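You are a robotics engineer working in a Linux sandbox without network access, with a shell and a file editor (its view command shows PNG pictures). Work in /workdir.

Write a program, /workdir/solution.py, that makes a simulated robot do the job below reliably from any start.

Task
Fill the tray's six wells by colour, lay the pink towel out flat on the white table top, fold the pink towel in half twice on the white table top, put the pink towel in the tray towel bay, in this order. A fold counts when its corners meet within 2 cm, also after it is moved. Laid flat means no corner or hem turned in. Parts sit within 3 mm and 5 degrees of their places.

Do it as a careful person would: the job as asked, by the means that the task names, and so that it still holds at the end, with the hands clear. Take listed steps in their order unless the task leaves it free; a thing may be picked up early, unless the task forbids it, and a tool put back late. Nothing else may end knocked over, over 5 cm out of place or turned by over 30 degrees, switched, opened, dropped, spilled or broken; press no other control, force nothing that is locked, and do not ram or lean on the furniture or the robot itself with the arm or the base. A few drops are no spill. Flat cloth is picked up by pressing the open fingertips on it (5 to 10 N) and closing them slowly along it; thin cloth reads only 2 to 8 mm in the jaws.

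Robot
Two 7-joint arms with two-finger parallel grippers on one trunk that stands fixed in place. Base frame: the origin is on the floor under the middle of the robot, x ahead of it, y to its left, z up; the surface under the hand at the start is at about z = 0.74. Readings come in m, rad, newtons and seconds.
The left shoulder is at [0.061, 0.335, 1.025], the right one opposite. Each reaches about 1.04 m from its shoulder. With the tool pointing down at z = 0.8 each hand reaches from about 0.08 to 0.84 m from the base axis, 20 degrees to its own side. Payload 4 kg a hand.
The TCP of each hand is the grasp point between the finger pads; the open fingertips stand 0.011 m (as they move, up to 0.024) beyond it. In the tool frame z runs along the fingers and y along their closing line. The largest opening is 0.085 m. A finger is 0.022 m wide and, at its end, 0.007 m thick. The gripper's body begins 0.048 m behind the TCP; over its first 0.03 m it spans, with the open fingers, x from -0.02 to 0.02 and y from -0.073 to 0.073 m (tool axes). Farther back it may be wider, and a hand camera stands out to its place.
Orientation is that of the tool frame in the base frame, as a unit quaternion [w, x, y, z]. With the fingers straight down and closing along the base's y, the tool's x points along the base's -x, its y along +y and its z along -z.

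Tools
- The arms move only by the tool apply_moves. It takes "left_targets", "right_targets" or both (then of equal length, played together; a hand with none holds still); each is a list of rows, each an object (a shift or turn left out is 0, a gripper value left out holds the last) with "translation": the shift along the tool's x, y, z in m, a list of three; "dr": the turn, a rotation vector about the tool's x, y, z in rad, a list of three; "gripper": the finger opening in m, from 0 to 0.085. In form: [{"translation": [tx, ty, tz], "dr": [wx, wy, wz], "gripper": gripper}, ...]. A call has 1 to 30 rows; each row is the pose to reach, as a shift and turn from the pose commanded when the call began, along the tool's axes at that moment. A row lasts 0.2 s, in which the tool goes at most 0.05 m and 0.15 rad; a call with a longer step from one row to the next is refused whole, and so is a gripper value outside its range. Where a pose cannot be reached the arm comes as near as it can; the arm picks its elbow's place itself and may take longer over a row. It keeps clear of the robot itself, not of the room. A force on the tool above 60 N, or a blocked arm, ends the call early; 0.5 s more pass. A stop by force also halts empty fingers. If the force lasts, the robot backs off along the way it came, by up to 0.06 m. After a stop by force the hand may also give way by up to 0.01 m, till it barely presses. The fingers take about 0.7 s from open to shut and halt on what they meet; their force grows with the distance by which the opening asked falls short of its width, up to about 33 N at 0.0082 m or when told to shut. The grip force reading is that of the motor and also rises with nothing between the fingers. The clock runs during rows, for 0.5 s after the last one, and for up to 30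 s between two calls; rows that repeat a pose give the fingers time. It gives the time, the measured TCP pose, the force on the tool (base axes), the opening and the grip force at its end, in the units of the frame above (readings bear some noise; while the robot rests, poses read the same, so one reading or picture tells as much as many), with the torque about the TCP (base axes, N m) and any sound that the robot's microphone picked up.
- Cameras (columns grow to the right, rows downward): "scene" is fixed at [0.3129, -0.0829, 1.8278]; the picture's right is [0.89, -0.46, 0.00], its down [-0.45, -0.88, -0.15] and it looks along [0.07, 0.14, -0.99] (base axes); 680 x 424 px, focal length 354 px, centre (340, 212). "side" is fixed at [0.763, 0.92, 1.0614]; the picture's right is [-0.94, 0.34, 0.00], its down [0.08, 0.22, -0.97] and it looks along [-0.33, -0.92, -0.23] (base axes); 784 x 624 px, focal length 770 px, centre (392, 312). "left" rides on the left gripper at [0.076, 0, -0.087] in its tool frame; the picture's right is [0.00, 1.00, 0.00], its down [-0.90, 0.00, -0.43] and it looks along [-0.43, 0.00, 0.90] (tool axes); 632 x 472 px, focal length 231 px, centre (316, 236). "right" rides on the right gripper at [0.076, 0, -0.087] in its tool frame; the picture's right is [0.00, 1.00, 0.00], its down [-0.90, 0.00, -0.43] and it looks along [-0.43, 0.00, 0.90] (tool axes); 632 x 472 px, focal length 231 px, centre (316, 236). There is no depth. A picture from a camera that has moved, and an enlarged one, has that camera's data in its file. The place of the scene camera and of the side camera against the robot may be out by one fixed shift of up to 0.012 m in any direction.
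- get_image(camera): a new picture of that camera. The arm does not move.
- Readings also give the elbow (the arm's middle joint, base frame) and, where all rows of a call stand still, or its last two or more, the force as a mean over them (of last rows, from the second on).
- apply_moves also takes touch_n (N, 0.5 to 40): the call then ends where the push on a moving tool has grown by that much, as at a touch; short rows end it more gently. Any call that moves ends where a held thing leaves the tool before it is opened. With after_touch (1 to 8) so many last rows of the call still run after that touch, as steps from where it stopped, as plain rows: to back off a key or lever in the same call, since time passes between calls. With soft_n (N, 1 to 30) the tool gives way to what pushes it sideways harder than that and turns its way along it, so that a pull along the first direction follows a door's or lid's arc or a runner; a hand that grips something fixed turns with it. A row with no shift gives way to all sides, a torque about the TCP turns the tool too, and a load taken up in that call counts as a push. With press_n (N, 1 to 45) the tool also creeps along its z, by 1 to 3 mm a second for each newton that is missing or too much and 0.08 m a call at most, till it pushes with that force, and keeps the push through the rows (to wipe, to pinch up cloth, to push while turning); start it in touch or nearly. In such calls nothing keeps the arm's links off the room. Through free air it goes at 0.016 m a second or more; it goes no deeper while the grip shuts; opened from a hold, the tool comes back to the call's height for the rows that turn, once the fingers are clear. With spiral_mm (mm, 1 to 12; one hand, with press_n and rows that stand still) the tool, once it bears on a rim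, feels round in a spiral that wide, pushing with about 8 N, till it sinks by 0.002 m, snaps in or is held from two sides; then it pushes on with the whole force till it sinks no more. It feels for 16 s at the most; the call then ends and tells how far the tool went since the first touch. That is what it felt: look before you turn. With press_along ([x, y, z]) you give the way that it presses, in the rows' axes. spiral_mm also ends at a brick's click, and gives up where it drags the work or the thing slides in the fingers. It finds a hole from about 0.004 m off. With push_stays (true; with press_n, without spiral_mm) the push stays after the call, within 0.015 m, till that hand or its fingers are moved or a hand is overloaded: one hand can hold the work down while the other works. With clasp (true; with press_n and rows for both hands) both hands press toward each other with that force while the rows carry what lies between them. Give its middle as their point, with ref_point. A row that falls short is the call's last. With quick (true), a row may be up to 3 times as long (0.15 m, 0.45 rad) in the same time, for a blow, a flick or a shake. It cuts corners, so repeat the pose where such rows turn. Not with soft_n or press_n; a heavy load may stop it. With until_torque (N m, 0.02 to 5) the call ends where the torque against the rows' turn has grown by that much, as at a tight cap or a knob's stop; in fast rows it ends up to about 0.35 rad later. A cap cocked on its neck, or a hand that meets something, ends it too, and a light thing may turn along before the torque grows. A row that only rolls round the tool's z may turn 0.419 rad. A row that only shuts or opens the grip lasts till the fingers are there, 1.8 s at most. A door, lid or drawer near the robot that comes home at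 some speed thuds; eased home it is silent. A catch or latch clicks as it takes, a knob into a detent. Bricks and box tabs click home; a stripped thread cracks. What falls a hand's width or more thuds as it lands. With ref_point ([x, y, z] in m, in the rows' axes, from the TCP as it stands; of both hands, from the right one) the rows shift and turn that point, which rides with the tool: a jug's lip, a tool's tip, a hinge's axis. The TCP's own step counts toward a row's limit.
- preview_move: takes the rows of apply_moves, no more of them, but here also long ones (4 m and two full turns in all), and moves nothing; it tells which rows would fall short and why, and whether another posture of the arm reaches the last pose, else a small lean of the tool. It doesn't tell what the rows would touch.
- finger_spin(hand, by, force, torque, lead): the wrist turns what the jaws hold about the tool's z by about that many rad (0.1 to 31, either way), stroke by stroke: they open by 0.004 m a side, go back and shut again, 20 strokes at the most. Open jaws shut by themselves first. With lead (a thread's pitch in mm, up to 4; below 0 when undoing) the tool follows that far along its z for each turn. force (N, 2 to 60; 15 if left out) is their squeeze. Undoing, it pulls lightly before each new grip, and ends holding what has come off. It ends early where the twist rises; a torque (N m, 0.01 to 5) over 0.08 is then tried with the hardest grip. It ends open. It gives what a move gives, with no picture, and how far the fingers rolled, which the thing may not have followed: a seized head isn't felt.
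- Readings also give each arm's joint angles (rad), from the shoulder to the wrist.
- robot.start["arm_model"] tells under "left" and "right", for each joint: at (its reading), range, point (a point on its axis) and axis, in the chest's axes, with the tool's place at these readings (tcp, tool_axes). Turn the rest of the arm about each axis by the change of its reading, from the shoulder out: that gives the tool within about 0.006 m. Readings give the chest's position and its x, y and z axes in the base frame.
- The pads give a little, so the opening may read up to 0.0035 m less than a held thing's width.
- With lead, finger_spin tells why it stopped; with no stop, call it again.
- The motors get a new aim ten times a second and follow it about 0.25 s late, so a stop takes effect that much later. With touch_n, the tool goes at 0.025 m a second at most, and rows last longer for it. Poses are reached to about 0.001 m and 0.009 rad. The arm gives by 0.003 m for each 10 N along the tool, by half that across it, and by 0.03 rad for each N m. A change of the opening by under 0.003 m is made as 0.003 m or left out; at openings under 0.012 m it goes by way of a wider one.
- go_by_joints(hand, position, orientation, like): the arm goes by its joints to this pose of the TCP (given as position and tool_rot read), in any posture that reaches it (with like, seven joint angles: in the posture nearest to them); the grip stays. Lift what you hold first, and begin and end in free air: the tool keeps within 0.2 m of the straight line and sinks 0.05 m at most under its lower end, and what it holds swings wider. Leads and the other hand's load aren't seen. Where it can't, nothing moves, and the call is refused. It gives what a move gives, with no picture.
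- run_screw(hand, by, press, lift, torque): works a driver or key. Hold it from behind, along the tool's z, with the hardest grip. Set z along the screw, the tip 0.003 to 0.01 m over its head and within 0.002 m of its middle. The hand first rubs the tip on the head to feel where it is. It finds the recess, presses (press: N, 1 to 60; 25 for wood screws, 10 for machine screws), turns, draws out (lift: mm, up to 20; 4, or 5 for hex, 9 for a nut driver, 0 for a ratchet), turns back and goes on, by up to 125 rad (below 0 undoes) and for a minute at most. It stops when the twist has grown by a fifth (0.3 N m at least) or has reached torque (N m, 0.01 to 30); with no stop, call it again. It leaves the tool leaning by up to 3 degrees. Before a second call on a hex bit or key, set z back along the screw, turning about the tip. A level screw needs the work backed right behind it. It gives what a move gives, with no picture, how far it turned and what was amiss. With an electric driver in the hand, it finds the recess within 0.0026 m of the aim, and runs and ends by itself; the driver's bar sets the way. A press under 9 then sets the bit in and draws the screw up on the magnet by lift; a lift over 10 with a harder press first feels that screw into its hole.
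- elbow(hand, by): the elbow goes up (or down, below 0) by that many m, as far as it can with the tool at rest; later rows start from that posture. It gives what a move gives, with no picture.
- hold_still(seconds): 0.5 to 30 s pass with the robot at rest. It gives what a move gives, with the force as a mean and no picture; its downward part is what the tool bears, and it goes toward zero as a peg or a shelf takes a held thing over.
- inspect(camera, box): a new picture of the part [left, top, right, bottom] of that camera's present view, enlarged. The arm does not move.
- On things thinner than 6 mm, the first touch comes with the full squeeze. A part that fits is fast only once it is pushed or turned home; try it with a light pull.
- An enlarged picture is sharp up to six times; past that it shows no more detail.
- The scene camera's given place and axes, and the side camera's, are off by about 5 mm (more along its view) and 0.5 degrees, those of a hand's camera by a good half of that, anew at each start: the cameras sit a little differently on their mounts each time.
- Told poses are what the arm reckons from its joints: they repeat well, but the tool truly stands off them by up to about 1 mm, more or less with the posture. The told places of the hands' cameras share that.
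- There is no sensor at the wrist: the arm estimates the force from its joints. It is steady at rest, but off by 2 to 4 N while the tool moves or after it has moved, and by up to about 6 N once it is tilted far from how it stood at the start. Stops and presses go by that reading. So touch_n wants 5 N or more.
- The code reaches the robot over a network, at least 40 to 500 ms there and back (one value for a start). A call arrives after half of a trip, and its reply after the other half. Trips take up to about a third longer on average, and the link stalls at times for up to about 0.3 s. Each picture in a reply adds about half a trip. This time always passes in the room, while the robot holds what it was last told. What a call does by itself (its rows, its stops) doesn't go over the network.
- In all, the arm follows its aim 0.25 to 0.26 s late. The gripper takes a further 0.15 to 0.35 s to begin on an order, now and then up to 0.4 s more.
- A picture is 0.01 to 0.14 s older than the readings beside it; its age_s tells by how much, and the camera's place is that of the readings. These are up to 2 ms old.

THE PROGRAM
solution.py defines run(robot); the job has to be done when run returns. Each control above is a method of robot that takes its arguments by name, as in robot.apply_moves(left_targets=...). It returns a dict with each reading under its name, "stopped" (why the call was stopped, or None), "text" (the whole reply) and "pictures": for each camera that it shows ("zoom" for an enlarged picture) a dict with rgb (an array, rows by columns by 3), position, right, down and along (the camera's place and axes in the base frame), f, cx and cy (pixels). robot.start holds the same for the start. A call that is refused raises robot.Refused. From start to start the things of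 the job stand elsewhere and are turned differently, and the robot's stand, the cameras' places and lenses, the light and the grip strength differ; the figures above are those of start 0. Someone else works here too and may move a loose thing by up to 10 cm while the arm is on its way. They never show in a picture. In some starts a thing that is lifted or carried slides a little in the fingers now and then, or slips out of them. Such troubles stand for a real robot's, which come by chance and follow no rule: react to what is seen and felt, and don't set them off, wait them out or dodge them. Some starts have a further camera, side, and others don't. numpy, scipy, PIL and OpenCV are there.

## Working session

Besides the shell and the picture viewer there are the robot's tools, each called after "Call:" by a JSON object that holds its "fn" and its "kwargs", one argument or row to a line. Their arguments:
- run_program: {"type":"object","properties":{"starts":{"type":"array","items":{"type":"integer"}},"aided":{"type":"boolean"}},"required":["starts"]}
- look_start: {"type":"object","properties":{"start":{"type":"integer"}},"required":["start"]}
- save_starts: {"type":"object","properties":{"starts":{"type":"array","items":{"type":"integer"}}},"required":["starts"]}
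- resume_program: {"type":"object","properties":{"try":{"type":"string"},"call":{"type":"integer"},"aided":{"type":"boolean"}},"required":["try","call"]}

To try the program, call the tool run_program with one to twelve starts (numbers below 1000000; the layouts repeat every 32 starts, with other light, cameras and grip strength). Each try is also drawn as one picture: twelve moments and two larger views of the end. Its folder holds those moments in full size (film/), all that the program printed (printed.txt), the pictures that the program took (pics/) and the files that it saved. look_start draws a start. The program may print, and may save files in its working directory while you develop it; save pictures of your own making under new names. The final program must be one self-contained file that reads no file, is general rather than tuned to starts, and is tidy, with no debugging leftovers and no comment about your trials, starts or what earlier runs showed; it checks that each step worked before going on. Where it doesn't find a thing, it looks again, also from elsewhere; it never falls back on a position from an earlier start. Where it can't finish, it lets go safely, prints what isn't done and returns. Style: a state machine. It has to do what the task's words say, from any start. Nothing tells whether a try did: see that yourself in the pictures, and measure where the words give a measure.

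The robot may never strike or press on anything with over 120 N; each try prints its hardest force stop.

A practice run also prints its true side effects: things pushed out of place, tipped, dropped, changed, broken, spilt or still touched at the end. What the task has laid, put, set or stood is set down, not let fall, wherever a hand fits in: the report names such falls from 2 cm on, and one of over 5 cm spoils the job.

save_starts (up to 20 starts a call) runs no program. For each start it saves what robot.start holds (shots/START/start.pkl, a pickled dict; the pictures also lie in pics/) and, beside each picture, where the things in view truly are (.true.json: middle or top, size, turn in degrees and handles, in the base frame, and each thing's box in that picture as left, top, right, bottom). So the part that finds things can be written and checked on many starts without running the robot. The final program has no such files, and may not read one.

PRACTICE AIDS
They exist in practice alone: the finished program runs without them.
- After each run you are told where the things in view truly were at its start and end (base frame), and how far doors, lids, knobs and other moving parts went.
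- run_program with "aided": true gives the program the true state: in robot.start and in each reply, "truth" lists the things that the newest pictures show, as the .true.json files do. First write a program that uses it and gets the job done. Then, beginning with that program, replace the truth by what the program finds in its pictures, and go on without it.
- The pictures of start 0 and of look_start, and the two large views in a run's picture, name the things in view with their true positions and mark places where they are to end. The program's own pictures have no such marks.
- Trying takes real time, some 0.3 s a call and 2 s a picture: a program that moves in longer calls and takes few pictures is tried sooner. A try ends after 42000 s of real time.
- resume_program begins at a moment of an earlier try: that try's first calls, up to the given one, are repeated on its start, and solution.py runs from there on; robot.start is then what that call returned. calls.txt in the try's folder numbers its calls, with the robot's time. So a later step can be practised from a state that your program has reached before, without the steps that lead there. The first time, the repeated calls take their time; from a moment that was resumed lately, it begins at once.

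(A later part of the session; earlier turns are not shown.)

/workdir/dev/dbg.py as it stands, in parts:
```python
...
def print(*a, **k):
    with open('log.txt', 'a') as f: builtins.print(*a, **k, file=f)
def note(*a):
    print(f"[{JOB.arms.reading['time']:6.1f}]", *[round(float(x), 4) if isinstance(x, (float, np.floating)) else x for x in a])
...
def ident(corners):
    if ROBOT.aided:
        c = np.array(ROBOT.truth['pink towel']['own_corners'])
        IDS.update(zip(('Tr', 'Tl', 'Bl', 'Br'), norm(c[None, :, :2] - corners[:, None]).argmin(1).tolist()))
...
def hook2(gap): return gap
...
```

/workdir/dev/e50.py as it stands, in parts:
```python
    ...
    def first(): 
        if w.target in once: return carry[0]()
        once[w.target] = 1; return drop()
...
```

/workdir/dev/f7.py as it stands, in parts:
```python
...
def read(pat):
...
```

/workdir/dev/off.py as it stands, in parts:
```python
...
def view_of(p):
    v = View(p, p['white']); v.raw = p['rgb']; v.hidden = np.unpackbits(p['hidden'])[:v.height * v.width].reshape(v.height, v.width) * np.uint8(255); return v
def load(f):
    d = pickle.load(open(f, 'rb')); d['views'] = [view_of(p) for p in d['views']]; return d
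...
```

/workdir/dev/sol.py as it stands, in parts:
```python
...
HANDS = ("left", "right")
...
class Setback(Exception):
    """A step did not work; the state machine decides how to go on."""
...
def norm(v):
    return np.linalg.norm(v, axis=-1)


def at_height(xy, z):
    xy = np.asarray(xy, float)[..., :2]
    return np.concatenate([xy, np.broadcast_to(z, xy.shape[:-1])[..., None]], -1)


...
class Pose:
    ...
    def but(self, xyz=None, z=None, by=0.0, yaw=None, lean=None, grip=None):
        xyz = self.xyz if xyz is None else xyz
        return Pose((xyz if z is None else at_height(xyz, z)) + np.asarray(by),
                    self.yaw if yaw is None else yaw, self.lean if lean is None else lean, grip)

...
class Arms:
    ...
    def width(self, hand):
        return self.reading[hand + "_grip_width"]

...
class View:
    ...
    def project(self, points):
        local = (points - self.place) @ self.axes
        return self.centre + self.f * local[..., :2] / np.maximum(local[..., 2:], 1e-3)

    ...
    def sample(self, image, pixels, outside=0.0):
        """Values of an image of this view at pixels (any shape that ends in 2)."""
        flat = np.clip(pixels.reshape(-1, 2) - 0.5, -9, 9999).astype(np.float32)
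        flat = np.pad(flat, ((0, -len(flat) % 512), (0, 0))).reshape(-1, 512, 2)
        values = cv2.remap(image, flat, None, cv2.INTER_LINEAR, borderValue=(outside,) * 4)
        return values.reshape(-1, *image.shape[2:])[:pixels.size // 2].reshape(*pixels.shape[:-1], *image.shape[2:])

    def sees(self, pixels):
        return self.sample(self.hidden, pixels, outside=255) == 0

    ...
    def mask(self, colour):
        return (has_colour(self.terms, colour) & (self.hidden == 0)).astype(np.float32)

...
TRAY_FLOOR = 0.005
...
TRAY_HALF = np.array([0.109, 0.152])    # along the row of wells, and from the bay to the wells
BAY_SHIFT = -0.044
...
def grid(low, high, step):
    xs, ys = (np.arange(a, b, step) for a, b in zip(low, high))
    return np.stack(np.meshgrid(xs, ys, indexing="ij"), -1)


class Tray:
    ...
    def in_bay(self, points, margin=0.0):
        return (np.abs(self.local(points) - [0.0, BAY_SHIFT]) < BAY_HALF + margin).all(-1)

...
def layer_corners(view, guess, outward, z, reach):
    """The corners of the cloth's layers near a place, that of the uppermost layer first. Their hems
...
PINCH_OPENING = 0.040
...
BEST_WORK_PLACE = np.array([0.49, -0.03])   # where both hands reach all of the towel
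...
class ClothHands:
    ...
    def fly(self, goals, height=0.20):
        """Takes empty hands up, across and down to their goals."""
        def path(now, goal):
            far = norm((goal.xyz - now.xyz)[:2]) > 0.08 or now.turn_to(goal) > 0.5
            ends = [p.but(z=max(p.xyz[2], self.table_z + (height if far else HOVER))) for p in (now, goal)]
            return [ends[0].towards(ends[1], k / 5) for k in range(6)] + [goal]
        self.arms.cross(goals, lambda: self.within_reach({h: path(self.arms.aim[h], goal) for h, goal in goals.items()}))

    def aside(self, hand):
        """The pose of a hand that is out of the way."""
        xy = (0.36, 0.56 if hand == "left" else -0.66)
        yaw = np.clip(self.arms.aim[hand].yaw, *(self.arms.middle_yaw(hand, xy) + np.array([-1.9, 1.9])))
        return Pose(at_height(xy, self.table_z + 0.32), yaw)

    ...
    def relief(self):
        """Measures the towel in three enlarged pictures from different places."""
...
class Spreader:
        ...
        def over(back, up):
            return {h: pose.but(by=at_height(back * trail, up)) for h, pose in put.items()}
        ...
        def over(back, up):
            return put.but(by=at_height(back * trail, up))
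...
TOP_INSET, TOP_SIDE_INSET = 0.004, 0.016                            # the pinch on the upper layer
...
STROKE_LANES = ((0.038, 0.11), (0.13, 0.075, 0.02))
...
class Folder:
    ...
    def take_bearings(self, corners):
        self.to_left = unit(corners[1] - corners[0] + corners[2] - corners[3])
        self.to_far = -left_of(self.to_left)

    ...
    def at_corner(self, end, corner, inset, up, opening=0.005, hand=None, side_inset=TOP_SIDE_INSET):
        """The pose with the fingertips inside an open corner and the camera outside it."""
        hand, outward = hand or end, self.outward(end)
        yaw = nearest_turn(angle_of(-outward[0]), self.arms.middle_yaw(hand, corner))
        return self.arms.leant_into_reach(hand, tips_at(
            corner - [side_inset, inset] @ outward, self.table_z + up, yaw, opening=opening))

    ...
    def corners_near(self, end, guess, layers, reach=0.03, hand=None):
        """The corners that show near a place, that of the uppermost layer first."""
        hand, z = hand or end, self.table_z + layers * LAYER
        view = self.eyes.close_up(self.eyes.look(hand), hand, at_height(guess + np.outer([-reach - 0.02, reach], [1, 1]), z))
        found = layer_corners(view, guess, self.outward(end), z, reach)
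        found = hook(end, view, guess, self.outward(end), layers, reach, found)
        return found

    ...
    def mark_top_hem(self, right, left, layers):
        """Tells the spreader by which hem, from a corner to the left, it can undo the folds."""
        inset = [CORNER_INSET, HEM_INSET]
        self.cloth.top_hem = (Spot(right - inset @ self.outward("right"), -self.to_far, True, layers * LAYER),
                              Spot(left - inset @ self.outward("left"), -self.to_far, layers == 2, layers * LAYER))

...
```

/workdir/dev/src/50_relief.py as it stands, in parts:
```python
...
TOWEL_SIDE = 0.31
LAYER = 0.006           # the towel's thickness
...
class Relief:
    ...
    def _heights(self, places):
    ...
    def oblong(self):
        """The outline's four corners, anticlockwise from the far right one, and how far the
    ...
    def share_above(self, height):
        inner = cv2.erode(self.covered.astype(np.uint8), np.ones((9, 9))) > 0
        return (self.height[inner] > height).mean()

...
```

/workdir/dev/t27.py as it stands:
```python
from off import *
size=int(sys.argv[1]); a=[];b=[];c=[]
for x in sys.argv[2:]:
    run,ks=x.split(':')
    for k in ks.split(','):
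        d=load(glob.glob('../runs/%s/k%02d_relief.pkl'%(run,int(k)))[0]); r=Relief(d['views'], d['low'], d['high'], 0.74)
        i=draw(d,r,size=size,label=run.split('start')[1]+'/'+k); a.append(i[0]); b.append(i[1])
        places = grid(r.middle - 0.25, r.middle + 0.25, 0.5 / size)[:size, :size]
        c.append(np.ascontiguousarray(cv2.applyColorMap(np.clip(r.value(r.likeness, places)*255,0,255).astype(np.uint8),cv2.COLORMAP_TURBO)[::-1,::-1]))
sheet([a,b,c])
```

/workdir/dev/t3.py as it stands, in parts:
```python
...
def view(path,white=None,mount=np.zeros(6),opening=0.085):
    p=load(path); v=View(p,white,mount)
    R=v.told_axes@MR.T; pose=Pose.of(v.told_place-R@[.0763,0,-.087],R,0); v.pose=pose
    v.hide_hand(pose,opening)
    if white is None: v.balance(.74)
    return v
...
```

```bash
cd /workdir/runs; grep -B48 "EST 20.938" 077_start61/log.txt | grep "TELL\|pairs\|HOOK\|displ" | cut -c1-170 | sed 's/array//g'; echo; grep -B22 "EST 8.2421" 077_start54/log.txt | grep "TELL\|pairs\|HOOK\|displ\|packet" | cut -c1-170| sed 's/array//g';  grep -h "KEEP.*corner" 077_start61/log.txt | awk '{print $2}' | tr '\n' ' '; echo; grep -B3 "EST" 077_start54/log.txt | grep KEEP
```

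```text
   HOOK left 2 true-guess [ 0.5 -1.4] z 0.745 found-true [([2.3, 0.6])]
   HOOK left 2 true-guess [ 0.5 -1.4] z 0.745 found-true [([4.7, 0.6])]
   HOOK left 2 true-guess [ 0.5 -1.4] z 0.745 found-true [([2.3, 0.6])]
   HOOK right 2 true-guess [-8.5 -4.3] z 0.767 found-true [([-5.5,  3.5]), ([-9.5,  3.9])]
   TELL pinched1 372 Tr 580 -338 20 Tl 589 -36 1 Bl 586 -32 2 Br 574 -319 1 | 586 -40 w3.6 580 -317 w2.9
   HOOK left 1 true-guess [1.1 6.3] z 0.751 found-true [([-1.9,  2.1])]
   HOOK right 1 true-guess [-14.3 -14.2] z 0.743 found-true [([13.9,  3.4])]
   TELL held1 382 Tr 538 -343 36 Tl 582 -41 17 Bl 601 -22 11 Br 575 -319 3 | 580 -46 w3.2 539 -322 w2.9
   HOOK left 2 true-guess [-2.   1.3] z 0.744 found-true [([2. , 0.7]), ([ 13.6, -11.7])]
   HOOK right 2 true-guess [ 2.6 16.6] z 0.755 found-true [([-2.2,  1. ])]
[ 597.9] pairs [[ 8.6898 10.5159]
   TELL pinched2 400 Tr 596 -322 16 Tl 613 -46 9 Bl 601 -31 7 Br 585 -296 3 | 360 560 w40.5 558 -62 w8.0
[ 616.2] displacement right [9. 3.] 0.0067 0.9981
   TELL top2 404 Tr 596 -322 16 Tl 600 -158 81 Bl 591 -153 61 Br 585 -296 3 | 360 560 w40.5 546 -163 w8.0
   TELL held2 406 Tr 596 -322 16 Tl 602 -235 32 Bl 596 -214 31 Br 585 -296 3 | 360 560 w40.5 547 -265 w7.6
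   TELL open2 409 Tr 596 -322 17 Tl 606 -243 33 Bl 594 -219 33 Br 585 -296 2 | 360 561 w40.5 544 -295 w30.4
   TELL end2 413 Tr 596 -322 16 Tl 598 -323 29 Bl 594 -220 33 Br 585 -296 2 | 360 560 w40.5 556 -301 w0.0
   TELL end2 416 Tr 596 -322 15 Tl 598 -324 27 Bl 585 -310 25 Br 585 -296 2 | 360 560 w40.5 484 -294 w0.0
   HOOK right 3.0 true-guess [-4.3 -8.2] z 0.765 found-true [([-1.5, -0.4]), ([12.9, 14.8])]

   HOOK left 2 true-guess [ 3.1 -3.8] z 0.756 found-true [([1.3, 0.6]), ([14.5, -5.4])]
   HOOK right 2 true-guess [3.4 8.9] z 0.751 found-true [([ 2.6, -2.5])]
[ 816.0] pairs [[ 5.5972  5.1496]
   TELL pinched2 526 Tr 622 -320 12 Tl 616 -26 18 Bl 618 -24 10 Br 625 -314 3 | 358 560 w40.9 575 -58 w8.7
[ 837.3] displacement right [ 4. -1.] 0.0088 0.9927
   TELL top2 530 Tr 622 -319 12 Tl 611 -128 102 Bl 598 -120 69 Br 626 -314 3 | 359 560 w40.9 568 -159 w8.1
   TELL held2 532 Tr 622 -319 12 Tl 624 -241 52 Bl 597 -195 31 Br 626 -314 3 | 359 560 w40.9 572 -271 w7.1
   TELL open2 535 Tr 622 -319 12 Tl 623 -316 33 Bl 605 -206 29 Br 626 -314 3 | 358 560 w40.9 572 -300 w30.4
   TELL end2 539 Tr 623 -319 8 Tl 623 -322 14 Bl 616 -301 38 Br 626 -314 3 | 360 560 w40.9 584 -305 w0.0
   TELL end2 542 Tr 623 -319 8 Tl 623 -322 14 Bl 616 -301 38 Br 626 -314 3 | 360 560 w40.9 512 -304 w0.0
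[ 876.5] packet? [168.488  160.6114 154.4407 155.0733] 4.0128 0.0 [0.9913 0.0881 0.0016 0.    ]
   HOOK right 3.0 true-guess [-16.9  -6.1] z 0.778 found-true [([21.5,  6.3])]
[ 888.4] packet corners [[-4.0, 1.0], [4.0, -1.0], [5.0, 0.0]] EST 8.2421
12 13 14 15 16 17 18 19 21 30 31 32 33 34 35 37 39 
   KEEP 43 corner call 559 0.26
   KEEP 45 corner call 600 0.24
```

```bash
cd /workdir/dev; python3 t28.py 300 077_start61:12,14,15,17,19,21 077_start54:43,45 077_start57:$(grep -B3 EST ../runs/077_start57/log.txt | grep KEEP | awk '{print $2}' | paste -sd,) 077_start62:$(grep -B3 EST ../runs/077_start62/log.txt | grep KEEP | awk '{print $2}' | paste -sd,)  077_start64:$(grep -B3 EST ../runs/077_start64/log.txt | grep KEEP | awk '{print $2}' | paste -sd,)
```

```text
(no output)
```

View /workdir/dev/m1.png

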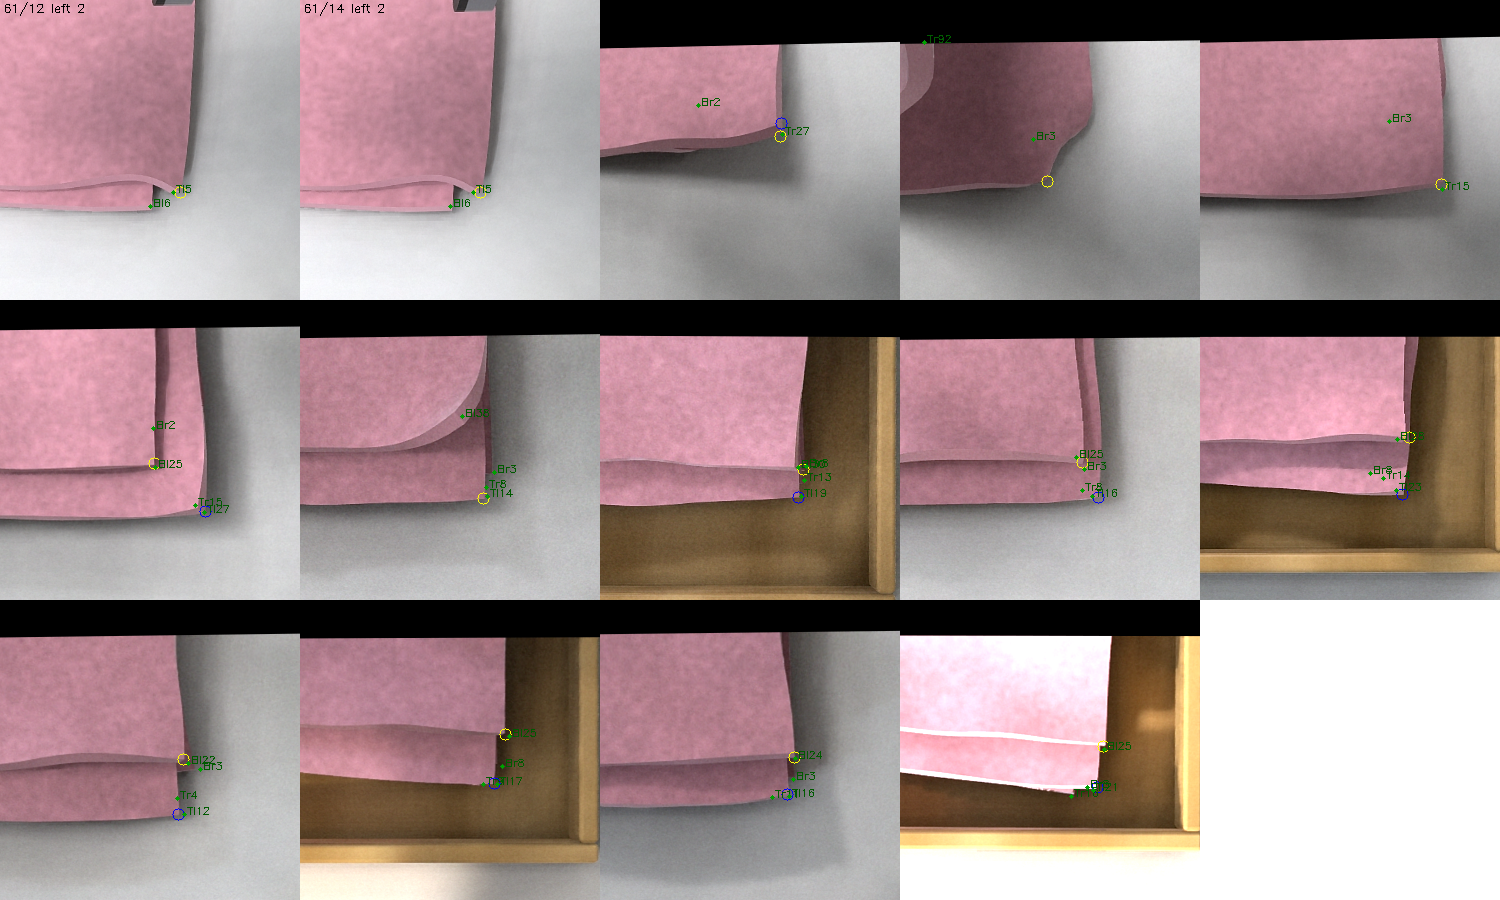

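```bash
cd /workdir/dev; cat > t29.py <<'EOF'
from off import *
rows=[]
for f in sorted(glob.glob('../runs/07[567]_*/k*_corner.pkl')+glob.glob('../runs/069_*/k*_corner.pkl')):
    d=pickle.load(open(f,'rb'))
    if d['layers']!=1 or not d.get('ids'): continue
    d['views']=[view_of(p) for p in d['views']]; v=d['views'][0]; z=0.746
    found=layer_corners(v,d['guess'],d['outward'],z,d['reach'])
    t=np.array(d['truth']['pink towel']['own_corners'][d['ids']['B'+d['hand'][0]]])
    if not found: print(f[8:], 'none', t[2]); continue
    c=found[0]
    off=grid((-0.036,)*2,(0.02,)*2,0.0005); px=v.project(at_height(c+off@d['outward'],z))
    m=v.sample(v.mask('pink'),px)>0.5; seen=v.sees(px)
    ext=np.abs(np.minimum(off,0)).max(-1)
    margin=0.002+0.2*ext
    out=(off.max(-1)>margin)&m&seen
    ins=(off.max(-1)<-margin)&~m&seen
    rows.append((norm(c-t[:2])*1000,out.sum()*.25,ins.sum()*.25,len(found),f[8:],t[2]))
rows.sort(key=lambda r:-r[0])
for r in rows[:10]: print('err %.1f out %.0f in %.0f n%d %s z%.3f'%r)
print(len(rows)); rows.sort(key=lambda r:-r[1]-r[2])
for r in rows[:12]: print('err %.1f out %.0f in %.0f n%d %s z%.3f'%r)
EOF
python3 t29.py
```

```text
069_start20/k32_corner.pkl none 0.743
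069_start22/k48_corner.pkl none 0.822
069_start23/k41_corner.pkl none 0.818
069_start24/k21_corner.pkl none 0.825
075_start48/k48_corner.pkl none 0.819
076_start35/k30_corner.pkl none 0.825
076_start37/k15_corner.pkl none 0.805
076_start40/k33_corner.pkl none 0.825
076_start42/k40_corner.pkl none 0.824
076_start49/k27_corner.pkl none 0.815
076_start51/k18_corner.pkl none 0.815
077_start54/k13_corner.pkl none 0.808
err 15.3 out 83 in 0 n1 077_start53/k10_corner.pkl z0.743
err 14.3 out 128 in 0 n1 077_start61/k17_corner.pkl z0.743
err 6.9 out 0 in 7 n1 077_start53/k21_corner.pkl z0.743
err 6.5 out 0 in 0 n1 077_start53/k40_corner.pkl z0.744
err 6.5 out 0 in 0 n1 077_start53/k34_corner.pkl z0.745
err 6.5 out 0 in 0 n1 077_start53/k46_corner.pkl z0.744
err 6.3 out 0 in 0 n1 077_start53/k11_corner.pkl z0.746
err 6.1 out 0 in 0 n1 077_start53/k25_corner.pkl z0.743
err 5.5 out 0 in 0 n1 076_start40/k41_corner.pkl z0.743
err 5.3 out 0 in 0 n1 077_start53/k15_corner.pkl z0.745
250
err 14.3 out 128 in 0 n1 077_start61/k17_corner.pkl z0.743
err 15.3 out 83 in 0 n1 077_start53/k10_corner.pkl z0.743
err 1.8 out 34 in 0 n1 075_start48/k47_corner.pkl z0.745
err 1.2 out 0 in 15 n1 069_start29/k54_corner.pkl z0.743
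err 6.9 out 0 in 7 n1 077_start53/k21_corner.pkl z0.743
err 2.0 out 5 in 0 n1 069_start19/k53_corner.pkl z0.747
err 1.7 out 4 in 0 n1 076_start50/k23_corner.pkl z0.748
err 4.3 out 3 in 0 n1 076_start39/k31_corner.pkl z0.751
err 3.5 out 2 in 0 n1 076_start39/k23_corner.pkl z0.746
err 6.5 out 0 in 0 n1 077_start53/k40_corner.pkl z0.744
err 6.5 out 0 in 0 n1 077_start53/k34_corner.pkl z0.745
err 6.5 out 0 in 0 n1 077_start53/k46_corner.pkl z0.744
```

```bash
cd /workdir/runs; cat > ../dev/g2.py <<'EOF'
import re,sys,glob,numpy as np
# per laying: true offsets over-under (along outward, across) and verdict
def pts(l):
    m=re.findall(r'(Tr|Tl|Bl|Br) (-?\d+) (-?\d+) (-?\d+)',l); return {a:np.array([float(b),float(c),float(d)]) for a,b,c,d in m}
for f in sorted(sum([glob.glob(p+'/log.txt') for p in sys.argv[1:]],[])):
    L=open(f).read().split('\n'); out=''
    for i,l in enumerate(L):
        if 'strip?' in l: out+='\n   S'
        if 'TELL pinched1' in l: out+=' ['+'/'.join(re.findall(r'w([\d.]+)',l))
        if 'HOOK' in l and ' 2 true' in l and 'MISS' in L[i+1]: out+=' miss'+l.split()[1][0]
        if '] pairs' in l: out+=' '+','.join('%.0f'%float(x) for x in re.findall(r'-?\d+\.\d*',l.split('pairs')[1]+L[i+1]))+']'
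        if 'TELL pinched2' in l: out+=' F2 w'+re.findall(r'w([\d.]+)',l)[1]
        if 'EST' in l: out+=' EST%.0f'%float(l.split('EST')[1])
        if re.match(r'(compare|match|second|check|first)[a-z ]*:',l): out+=' !'+l.split(':')[1][:24]
    print(f.split('/')[0][9:],out.replace('\n   ','',1))
EOF
python3 ../dev/g2.py '077_*'
```

```text
53 S missl missl [2.7/2.4 16,8,5,-3] [2.4/2.4 9,5,9,-1] F2 w7.1 [2.7/2.4 8,6,14,-6] [2.7/2.4 8,5,13,-8] ! the first fold's corner
   S [2.4/2.4 6,3,8,-3] F2 w6.8 [2.4/2.4 8,0,10,-2] F2 w7.1 [2.4/2.4 missr 10,2,12,-6] F2 w8.0 EST28 ! the second fold's corne
54 S [4.7/2.5 [0.0/4.0 [0.0/4.0 [0.0/2.8 ! the first fold's corner
   S [4.0/2.8 6,9,5,-1] F2 w4.7 [4.0/3.1 -3,9,8,-3] [3.1/3.1 6,5,7,-2] F2 w8.7 EST8 EST13
57 S [2.8/2.8 8,6,8,-2] F2 w7.7 EST11 EST17
58 S [2.7/3.2 8,2,8,-3] F2 w6.3 [2.7/2.7 11,-1,8,0] F2 w7.6 EST13
59 S [3.6/3.6 1,16,7,-8] [3.2/4.0 5,13,-1,3] [2.8/2.8 8,-0,5,-15] [3.2/2.8 7,8,8,-11] F2 w8.0 EST14
61 S [3.6/2.9 9,11,9,9] F2 w8.0 EST21
   S [2.5/2.9 9,3,8,-1] F2 w7.6 EST17 EST32 ! the second fold's corne
62 S [2.8/3.5 3,7,12,-14] [2.8/3.5 9,5,11,-9] F2 w8.0 EST16 EST15
63 S [3.2/3.5 2,8,8,-4] F2 w8.7 EST13
64 S [3.7/2.3 2,7,5,-6] F2 w8.0 EST12 EST13
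65 S [2.2/3.0 6,7,8,-12] F2 w4.4 [3.0/3.0 7,7,13,-18] [3.3/5.6 [3.0/5.9 ! the first fold's corner
   S [3.3/3.3 9,6,9,-10] F2 w8.5 EST18
66 S [2.4/2.4 11,5,13,-6] [2.4/2.4 8,3,12,-8] F2 w8.0 EST23 EST24
67 S [2.3/2.3 5,9,11,-7] F2 w8.5 EST14
```

```bash
cd /workdir/dev; python3 t28.py 250 077_start54:11,12,13,15,17,19 077_start53:10,21,40,46,47,48,49,50,51 077_start61:37,39 077_start59:$(grep "KEEP.*corner" ../runs/077_start59/log.txt | tail -1 | awk '{print $2}'); grep -A14 "KEEP 13 " ../runs/077_start54/log.txt | cut -c1-160
```

```text
   KEEP 13 corner call 301 0.4
   HOOK left 1 true-guess [ -3.4 -52.8] z 0.808 found-true []
   VISION MISS
   KEEP 14 corner call 304 0.4
   HOOK right 1 true-guess [-9.7 -5.3] z 0.745 found-true [array([ 2.9, -2.7])]
[ 531.3] == compare corners purple
   KEEP 15 corner call 311 0.51
   HOOK left 2 true-guess [-5.7 18.2] z 0.743 found-true [array([ 4.5, -2.6])]
   KEEP 16 corner call 314 0.51
   HOOK right 2 true-guess [-5.6  9.7] z 0.759 found-true [array([-1.6, -0.1])]
[ 534.3] == match corners purple
[ 546.8] pinched {'left': 0.0, 'right': 0.004} {'left': np.float64(0.0), 'right': np.float64(0.4)}
   TELL pinched1 320 Tr 596 -335 24 Tl 620 -38 3 Bl 607 -27 1 Br 602 -332 2 | 606 -42 w0.0 595 -322 w4.0
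[ 551.2] == compare corners purple
   KEEP 17 corner call 326 0.5
```

View /workdir/dev/m1.png

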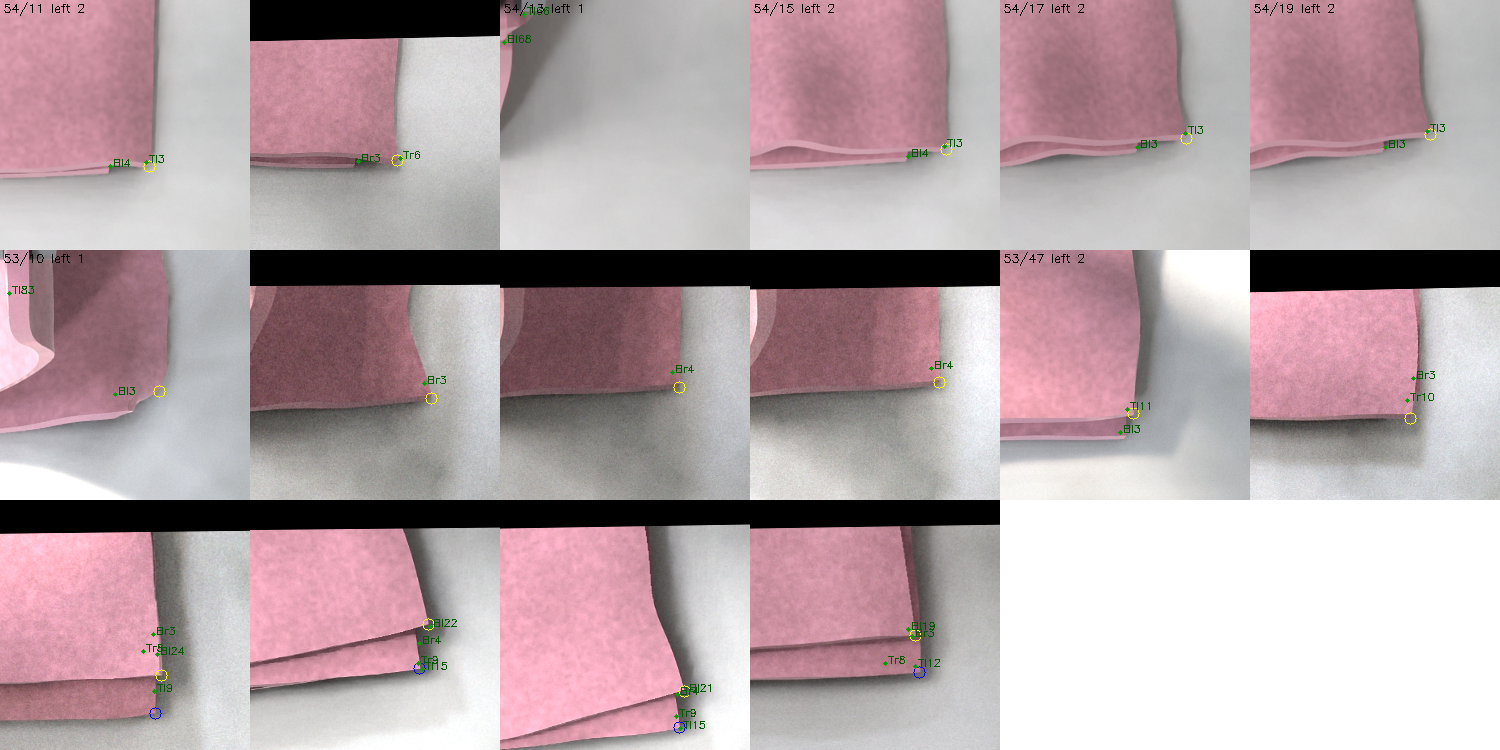

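```bash
cd /workdir/dev; python3 ed.py <<'EOF'
@@ 50
        self.height, self.likeness = self._heights(places)
==>
        self.height = self._heights(places)
@@ 50
        return cv2.medianBlur(height.astype(np.float32), 5), top
==>
        return cv2.medianBlur(height.astype(np.float32), 5)
@@ 50
def layer_corners(view, guess, outward, z, reach):
==>
def is_square(view, corner, outward, z):
    """Whether a view shows cloth inside a corner's two hems, and none outside them."""
    cell = 0.0005
    offsets = grid((-0.036, -0.036), (0.02, 0.02), cell)
    pixels = view.project(at_height(corner + offsets @ outward, z))
    beyond, margin = offsets.max(-1), 0.002 - 0.2 * np.minimum(offsets.min(-1), 0)
    amiss = np.where(view.sample(view.mask("pink"), pixels) > 0.5, beyond > margin, beyond < -margin)
    return (amiss & view.sees(pixels)).sum() * cell ** 2 < 45e-6


def layer_corners(view, guess, outward, z, reach):
@@ 60
        beside_tray = self.wells.tray.top[1] - TRAY_HALF[1] - 0.045 - TOWEL_SIDE / 2
        self.cloth.place = np.minimum(BEST_WORK_PLACE, [math.inf, beside_tray])
==>
        x, y = self.wells.tray.top[:2] + [0.075, -TRAY_HALF[1] - 0.045 - TOWEL_SIDE / 2]
        self.cloth.place = np.array([max(x, BEST_WORK_PLACE[0]), min(y, BEST_WORK_PLACE[1])])
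@@ 60
within both hands' reach, and clear of the tray."""
==>
within both hands' reach, beside the tray, and no nearer
        to the table's edge than that."""
@@ 60
            return "first fold"
==>
            return "set cameras"
@@ 70
CORNER_LIMIT = 0.018    # for any two corners of the packet
LAYINGS = 4             # of the upper layer, in one first fold
==>
CORNER_LIMITS = (0.017, 0.018, 0.019)       # for any two corners of the first packet, the second, and later ones
LAYINGS = 6             # of the upper layer, in one first fold
@@ 70
STOW = ((0.092
...
SIDE_INSET = 0.050
==>
STOW = ((0.086, -0.040, 0.192, 0.0), (0.086, -0.040, 0.13, 0.0), (0.066, -0.026, 0.096, -0.15), (0.032, -0.005, 0.068, -0.3),
        (0.016, 0.006, 0.050, -0.3), (0.023, 0.003, 0.030, -0.3), (0.032, 0.0, 0.018, 0.0))
STOW_DRAW = 0.040
STOW_AIM = np.array([-0.004, BAY_SHIFT + 0.018])
SIDE_INSET = 0.050
@@ 70
ONE_LAYER, TWO_LAYERS, FOUR_LAYERS = 0.0049, 0.0075, 0.0165 
==>
ONE_LAYER, TWO_LAYERS, FOUR_LAYERS = 0.0049, 0.0075, 0.0140 
@@ 70
        self.layings = 0
        self.strokes = []
==>
        self.layings = self.end_pinches = self.packets = 0
        self.strokes = []
@@ 70
    def first_fold(self):
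...
        ident(corners)
==>
    def set_cameras(self):
        """Both cameras look at a corner of the flat towel from the same place; the right one is set to agree."""
        cloth, seen = self.cloth, {}
        corners = cloth.latest.oblong()[0]
        self.take_bearings(corners)
        ident(corners)
        for other, hand in (HANDS[::-1], HANDS):
            cloth.fly({other: cloth.aside(other)})
            cloth.fly({hand: self.at_corner("left", corners[1], 0.045, 0.082, hand=hand).but(grip=PINCH_OPENING)})
            seen[hand] = self.corners_near("left", corners[1], 1, hand=hand)
        if all(len(found) == 1 for found in seen.values()) and norm(seen["right"][0] - seen["left"][0]) < 0.01:
            note('right camera', (seen["right"][0] - seen["left"][0]) * 1000)
            self.eyes.mount["right"][:3] -= at_height(seen["right"][0] - seen["left"][0], 0.0) @ self.eyes.whole["right"].told_axes
        cloth.fly({"right": cloth.aside("right")})
        return "first fold"

    def first_fold(self):
        """Both hands lift the towel by its middle line and draw it down onto the table, crease first."""
        cloth, arms, place = self.cloth, self.arms, self.cloth.place
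        corners = cloth.latest.oblong()[0]
@@ 70
        self.inset, self.layings = dict.fromkeys(HANDS, TOP_INSET), 0
...
    def outward(self, end):
==>
        self.inset = dict.fromkeys(HANDS, TOP_INSET)
        self.layings = self.end_pinches = 0
        return "compare corners"

    def outward(self, end):
@@ 70
        """The corners that show near a place, that of the uppermost layer first."""
==>
        """The corners that show near a place, that of the uppermost layer first. A lone one must not be tucked in."""
@@ 70
        found = layer_corners(view, guess, self.outward(end), z, reach)
==>
        found = layer_corners(view, guess, self.outward(end), z, reach)
        found = [xy for xy in found if layers > 1 or is_square(view, xy, self.outward(end), z)]
@@ 70
norm(self.over["left"] - self.under["left"]) < CORNER_LIMIT:
==>
norm(self.over["left"] - self.under["left"]) < CORNER_LIMITS[0]:
@@ 70
        if arms.width("right") < TWO_LAYERS:
==>
        self.end_pinches += 1
        if arms.width("right") < TWO_LAYERS - 0.001 * (self.end_pinches > 1):
@@ 70
        self.strokes = list(STROKE_LANES)
==>
        self.strokes = list(STROKE_LANES)
        self.packets += 1
@@ 70
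    def is_packet(self, relief, floor=0.0):
...
    def sight_tray(self):
==>
    @staticmethod
    def is_packet(relief, height, slack=0.0):
        """Whether the towel is a square of half its side, with nothing turned back on top of it above a height."""
        outline, bulge, dent = relief.oblong()
        sides = norm(np.roll(outline, -1, 0) - outline)
        note('packet?', sides * 1000, bulge * 1000, dent * 1000, np.array([relief.share_above(height + k * LAYER) for k in (-2, -1, 0)]))
        return np.abs(sides - 0.161).max() < 0.02 + slack and max(bulge, dent) < 0.018 and relief.share_above(height) < 0.025

    def packet_corners(self, hand, guess, floor=0.0):
        """The corners that show at the packet's open end: the top layer's, and those that stand out under it."""
        other = HANDS[hand == "left"]
        self.cloth.fly({other: self.cloth.aside(other)})
        pose = self.at_corner("right", guess, 0.0, 0.082 + floor, hand=hand, side_inset=0.070)
        self.cloth.fly({hand: pose.but(grip=PINCH_OPENING)})
        return np.array(self.corners_near("right", guess, 3 + floor / LAYER, 0.035, hand))

    def corners_meet(self, slack=0.0):
        gap = norm(self.stack[:, None] - self.stack).max()
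        note('packet corners', ((self.stack - self.stack[:2].mean(0)) @ self.outward("right").T * 1000).round().tolist(), 'EST', gap * 1000)
        return hook2(gap) < min(CORNER_LIMITS[:self.packets][-1] + slack, CORNER_LIMITS[-1])

    def check_second(self):
        """Sees that the towel is a square packet and that its four corners meet. The lower two are known
        from before they were covered; the third stands out under the top one, unless that is turned back."""
        neat = self.is_packet(self.cloth.relief(), 7 * LAYER)
        seen = self.packet_corners("right", self.stack[:2].mean(0)) if neat else []
        if len(seen) < 2:
            if self.strokes:
                return "stroke"
            raise Setback("the second fold has gone wrong")
        self.stack = np.vstack([self.stack[:2], seen])
        if not self.corners_meet():
            self.mark_top_hem(self.stack[2], self.stack[2] + 0.14 * self.to_left, 4)
            raise Setback("the second fold's corners do not meet")
        return "stow"

    def sight_tray(self):
@@ 70
        end = tray.place([0.0, BAY_SHIFT + 0.012])[:2] - rot @ body
==>
        end = tray.place(STOW_AIM)[:2] - rot @ body
@@ 70
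        if not self.is_packet(relief, TRAY_FLOOR) or
...
        moved = seen
==>
        if not self.is_packet(relief, TRAY_FLOOR + 7.5 * LAYER, 0.005) or not tray.in_bay(relief.outline, 0.006).all():
            raise Setback("the towel does not lie neatly in the bay")
        seen = self.packet_corners("left", relief.oblong()[0][0] - 0.005 * (self.to_far - self.to_left), TRAY_FLOOR)
        if len(seen) < 2:
            raise Setback("a corner of the towel is turned back")
        moved = seen
@@ 70
        if not self.corners_meet():
            raise Setback("the towel's corners no longer meet")
==>
        if not self.corners_meet(slack=0.001):
            raise Setback("the towel's corners no longer meet")
@@ 90
            "first fold": (2,
==>
            "set cameras": (2, folder.set_cameras, "look at towel"),
            "first fold": (2,
EOF
sed -i 's/r.value(r.likeness, places)/r.value(r.height, places)/' t27.py; grep -n "LEVELS = " src/50_relief.py; grep -n "true = TC" dbg.py
```

```text
edited 4
8:LEVELS = np.arange(0.0, 0.052, 0.002)
69:    true = TC()['Bl' if layers >= 3 else 'BT'[layers - 1] + hand[0]]
```

```bash
cd /workdir/dev; ls; ls src; wc -l src/*; cat build.py; cat dbg.py; cat r1.py
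```

```text
build.py
c1.py
c2.py
cams.py
col.py
counter
dbg.py
e1.py
e10.py
e11.py
e12.py
e13.py
e14.py
e15.py
e16.py
e17.py
e18.py
e19.py
e2.py
e20.py
e21.py
e22.py
e23.py
e24.py
e3.py
e30.py
e31.py
e40.py
e41.py
e42.py
e43.py
e44.py
e45.py
e46.py
e47.py
e48.py
e50.py
e51.py
e52.py
e53.py
e54.py
ed.py
ex.py
f2.py
f3.py
f4.py
f5.py
f6.py
f7.py
f8.py
f9.py
fits.pkl
g1.py
g2.py
last.sh
lib0.py
m1.png
m2.png
mk.sh
mont.py
off.py
old70.py
r1.py
r2.py
res.sh
sh.sh
show.sh
sol.py
sp.py
src
src_ctx10
src_ctx11
src_ctx9
summ.py
summ2.py
t1.py
t10.py
t11.py
t12.out
t12.py
t13.py
t15.py
t16.py
t17.py
t18.py
t19.py
t2.py
t20.py
t21.py
t22.py
t23.py
t24.py
t25.py
t26.py
t27.py
t28.py
t29.py
t3.py
t4.py
t5.py
t6.py
t7.py
t8.py
t9.py
undef.py
util.py
xf.py
xg.py
xl.py
00_head.py
10_motion.py
20_vision.py
30_things.py
35_astray.py
40_wells.py
45_rescue.py
50_relief.py
60_spread.py
70_fold.py
90_job.py
    68 src/00_head.py
   222 src/10_motion.py
   259 src/20_vision.py
   319 src/30_things.py
   126 src/35_astray.py
   405 src/40_wells.py
   168 src/45_rescue.py
   223 src/50_relief.py
   381 src/60_spread.py
   345 src/70_fold.py
    94 src/90_job.py
  2610 total
import glob,sys
src=''.join(open(f).read() for f in sorted(glob.glob('/workdir/dev/src/*.py')))
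open('/workdir/dev/sol.py','w').write(src)
if len(sys.argv)>1:
    open('/workdir/solution.py','w').write(src+''.join('\n\n'+open('/workdir/dev/'+a).read() for a in sys.argv[1:] if a!='final'))
np.set_printoptions(precision=4, suppress=True, linewidth=200)
ROBOT = None
import builtins
def print(*a, **k):
    with open('log.txt', 'a') as f: builtins.print(*a, **k, file=f)
def note(*a):
    print(f"[{JOB.arms.reading['time']:6.1f}]", *[round(float(x), 4) if isinstance(x, (float, np.floating)) else x for x in a])
class Spy:
    def __init__(self, robot):
        self._r = robot; self.start = robot.start; self.Refused = robot.Refused; self.truth = {}; self.n = 0; self.aided = 'truth' in robot.start
        self._see(robot.start)
    def _see(self, r):
        for t in r.get('truth', []) or []: self.truth[t['name']] = t
    def __getattr__(self, name):
        def call(**k):
            r = getattr(self._r, name)(**k); self.n += 1; self._see(r)
            snd = [l for l in r['text'].split('\n') if 'sound' in l.lower() or 'heard' in l.lower()]
            if snd: print('   SOUND', self.n, snd)
            if r.get('stopped') and 'as much as was asked' not in r['stopped']: print('   STOP', self.n, r['stopped'])
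            if 'out of reach' in r['text']: print('   REACH', self.n, [l for l in r['text'].split('\n') if 'out of reach' in l])
            return r
        return call
def terr(part):
    t = [v for k, v in ROBOT.truth.items() if k.startswith(part.kind.colour)]
    if not t: return ''
    t = t[0]
    return 'err ' + str(((part.at(part.kind.height / 2) - t['centre']) * 1000).round(1)) + (' TILT %s' % t['tilt'] if t['tilt'] else '')
import pickle, time
NK = 0
def plain(o):
    if isinstance(o, View): return dict(rgb=np.clip(o.raw, 0, 255).astype(np.uint8), f=o.f, cx=o.centre[0], cy=o.centre[1], position=o.place, right=o.axes[:, 0], down=o.axes[:, 1], along=o.axes[:, 2], white=o.white, hidden=np.packbits(o.hidden > 0))
    if isinstance(o, Tray): return dict(top=o.top, rot=o.rot, wells=o.wells)
    if isinstance(o, list): return [plain(x) for x in o]
    return o
_vinit = View.__init__
def _vi(self, picture, *a, **k):
    _vinit(self, picture, *a, **k); self.raw = picture['rgb']
View.__init__ = _vi
def stash(tag, **things):
    global NK
    NK += 1
    if ROBOT.aided: ROBOT.get_image(camera='scene')
    things = {k: plain(v) for k, v in things.items()}
    things.update(truth=dict(ROBOT.truth), call=ROBOT.n, ids=dict(IDS), mount=JOB.eyes.mount, tray_=plain(JOB.wells.tray), place=JOB.cloth.place, folder={k: v for k, v in vars(JOB.folder).items() if k not in ('cloth', 'arms', 'eyes', 'wells')})
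    pickle.dump(things, open(f'k{NK:02d}_{tag}.pkl', 'wb'))
    t = ROBOT.truth.get('pink towel')
    print('   KEEP', NK, tag, 'call', ROBOT.n, t and t['lies_open'])
def keep(relief, low, high):
    stash('relief', views=relief.views, low=low, high=high)
def peek(tag):
    if 'side' in ROBOT.start['pictures']: ROBOT.get_image(camera='side')
def tell(tag):
    if ROBOT.aided:
        ROBOT.get_image(camera='scene')
        r = JOB.arms.reading
        print('   TELL', tag, ROBOT.n, ' '.join(f'{k} {v[0]*1000:.0f} {v[1]*1000:.0f} {v[2]*1000-740:.0f}' for k, v in TC().items()), '|', *[f"{r[h + '_position'][0]*1000:.0f} {r[h + '_position'][1]*1000:.0f} w{r[h + '_grip_width']*1000:.1f}" for h in HANDS])
USE_TRUTH = False
IDS = {}
def ident(corners):
    if ROBOT.aided:
        c = np.array(ROBOT.truth['pink towel']['own_corners'])
        IDS.update(zip(('Tr', 'Tl', 'Bl', 'Br'), norm(c[None, :, :2] - corners[:, None]).argmin(1).tolist()))
def TC():
    return {k: np.array(ROBOT.truth['pink towel']['own_corners'][i]) for k, i in IDS.items()}
def hook2(gap): return gap
def hook(hand, view, guess, outward, layers, reach, found):
    stash('corner', views=[view], hand=hand, guess=guess, outward=outward, layers=layers, reach=reach, found=found)
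    if not ROBOT.aided: return found
    true = TC()['Bl' if layers >= 3 else 'BT'[layers - 1] + hand[0]]
    print('   HOOK', hand, layers, 'true-guess', (outward @ (true[:2] - guess) * 1000).round(1), 'z', true[2], 'found-true', [(outward @ (f - true[:2]) * 1000).round(1) for f in found])
    if not found or norm(found[0] - true[:2]) > 0.007: print('   VISION MISS')
    return found
def revive(path):
    d = pickle.load(open(path, 'rb'))
    JOB.eyes.mount.update(d['mount']); JOB.wells.tray = Tray(**d['tray_']); JOB.cloth.place = d['place']
    IDS.update(d.get('ids', {}))
    JOB.wells.seated = {c: np.eye(3) for c in KINDS}
    for h in HANDS: JOB.arms.opening[h] = JOB.arms.width(h)
    for k, v in d.get('folder', {}).items(): setattr(JOB.folder, k, v)
    if 'low' in d:
        views = []
        for p in d['views']:
            v = View(p, p['white']); v.hidden = np.unpackbits(p['hidden'])[:v.height * v.width].reshape(v.height, v.width) * np.uint8(255); views.append(v)
        JOB.cloth.latest = Relief(views, d['low'], d['high'], 0.74); JOB.cloth.towel_at = JOB.cloth.latest.middle
def under_look(hand, tag):
    view = JOB.eyes.look(hand); p = JOB.arms.pose(hand)
    stash(tag, views=[view], hand=hand, xyz=p.xyz, rot=p.rot, width=JOB.arms.width(hand)); tell(tag)
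def run(robot):
    global JOB, ROBOT
    ROBOT = Spy(robot)
    JOB = Job(ROBOT)
    JOB.run()
    print('calls', ROBOT.n)
```

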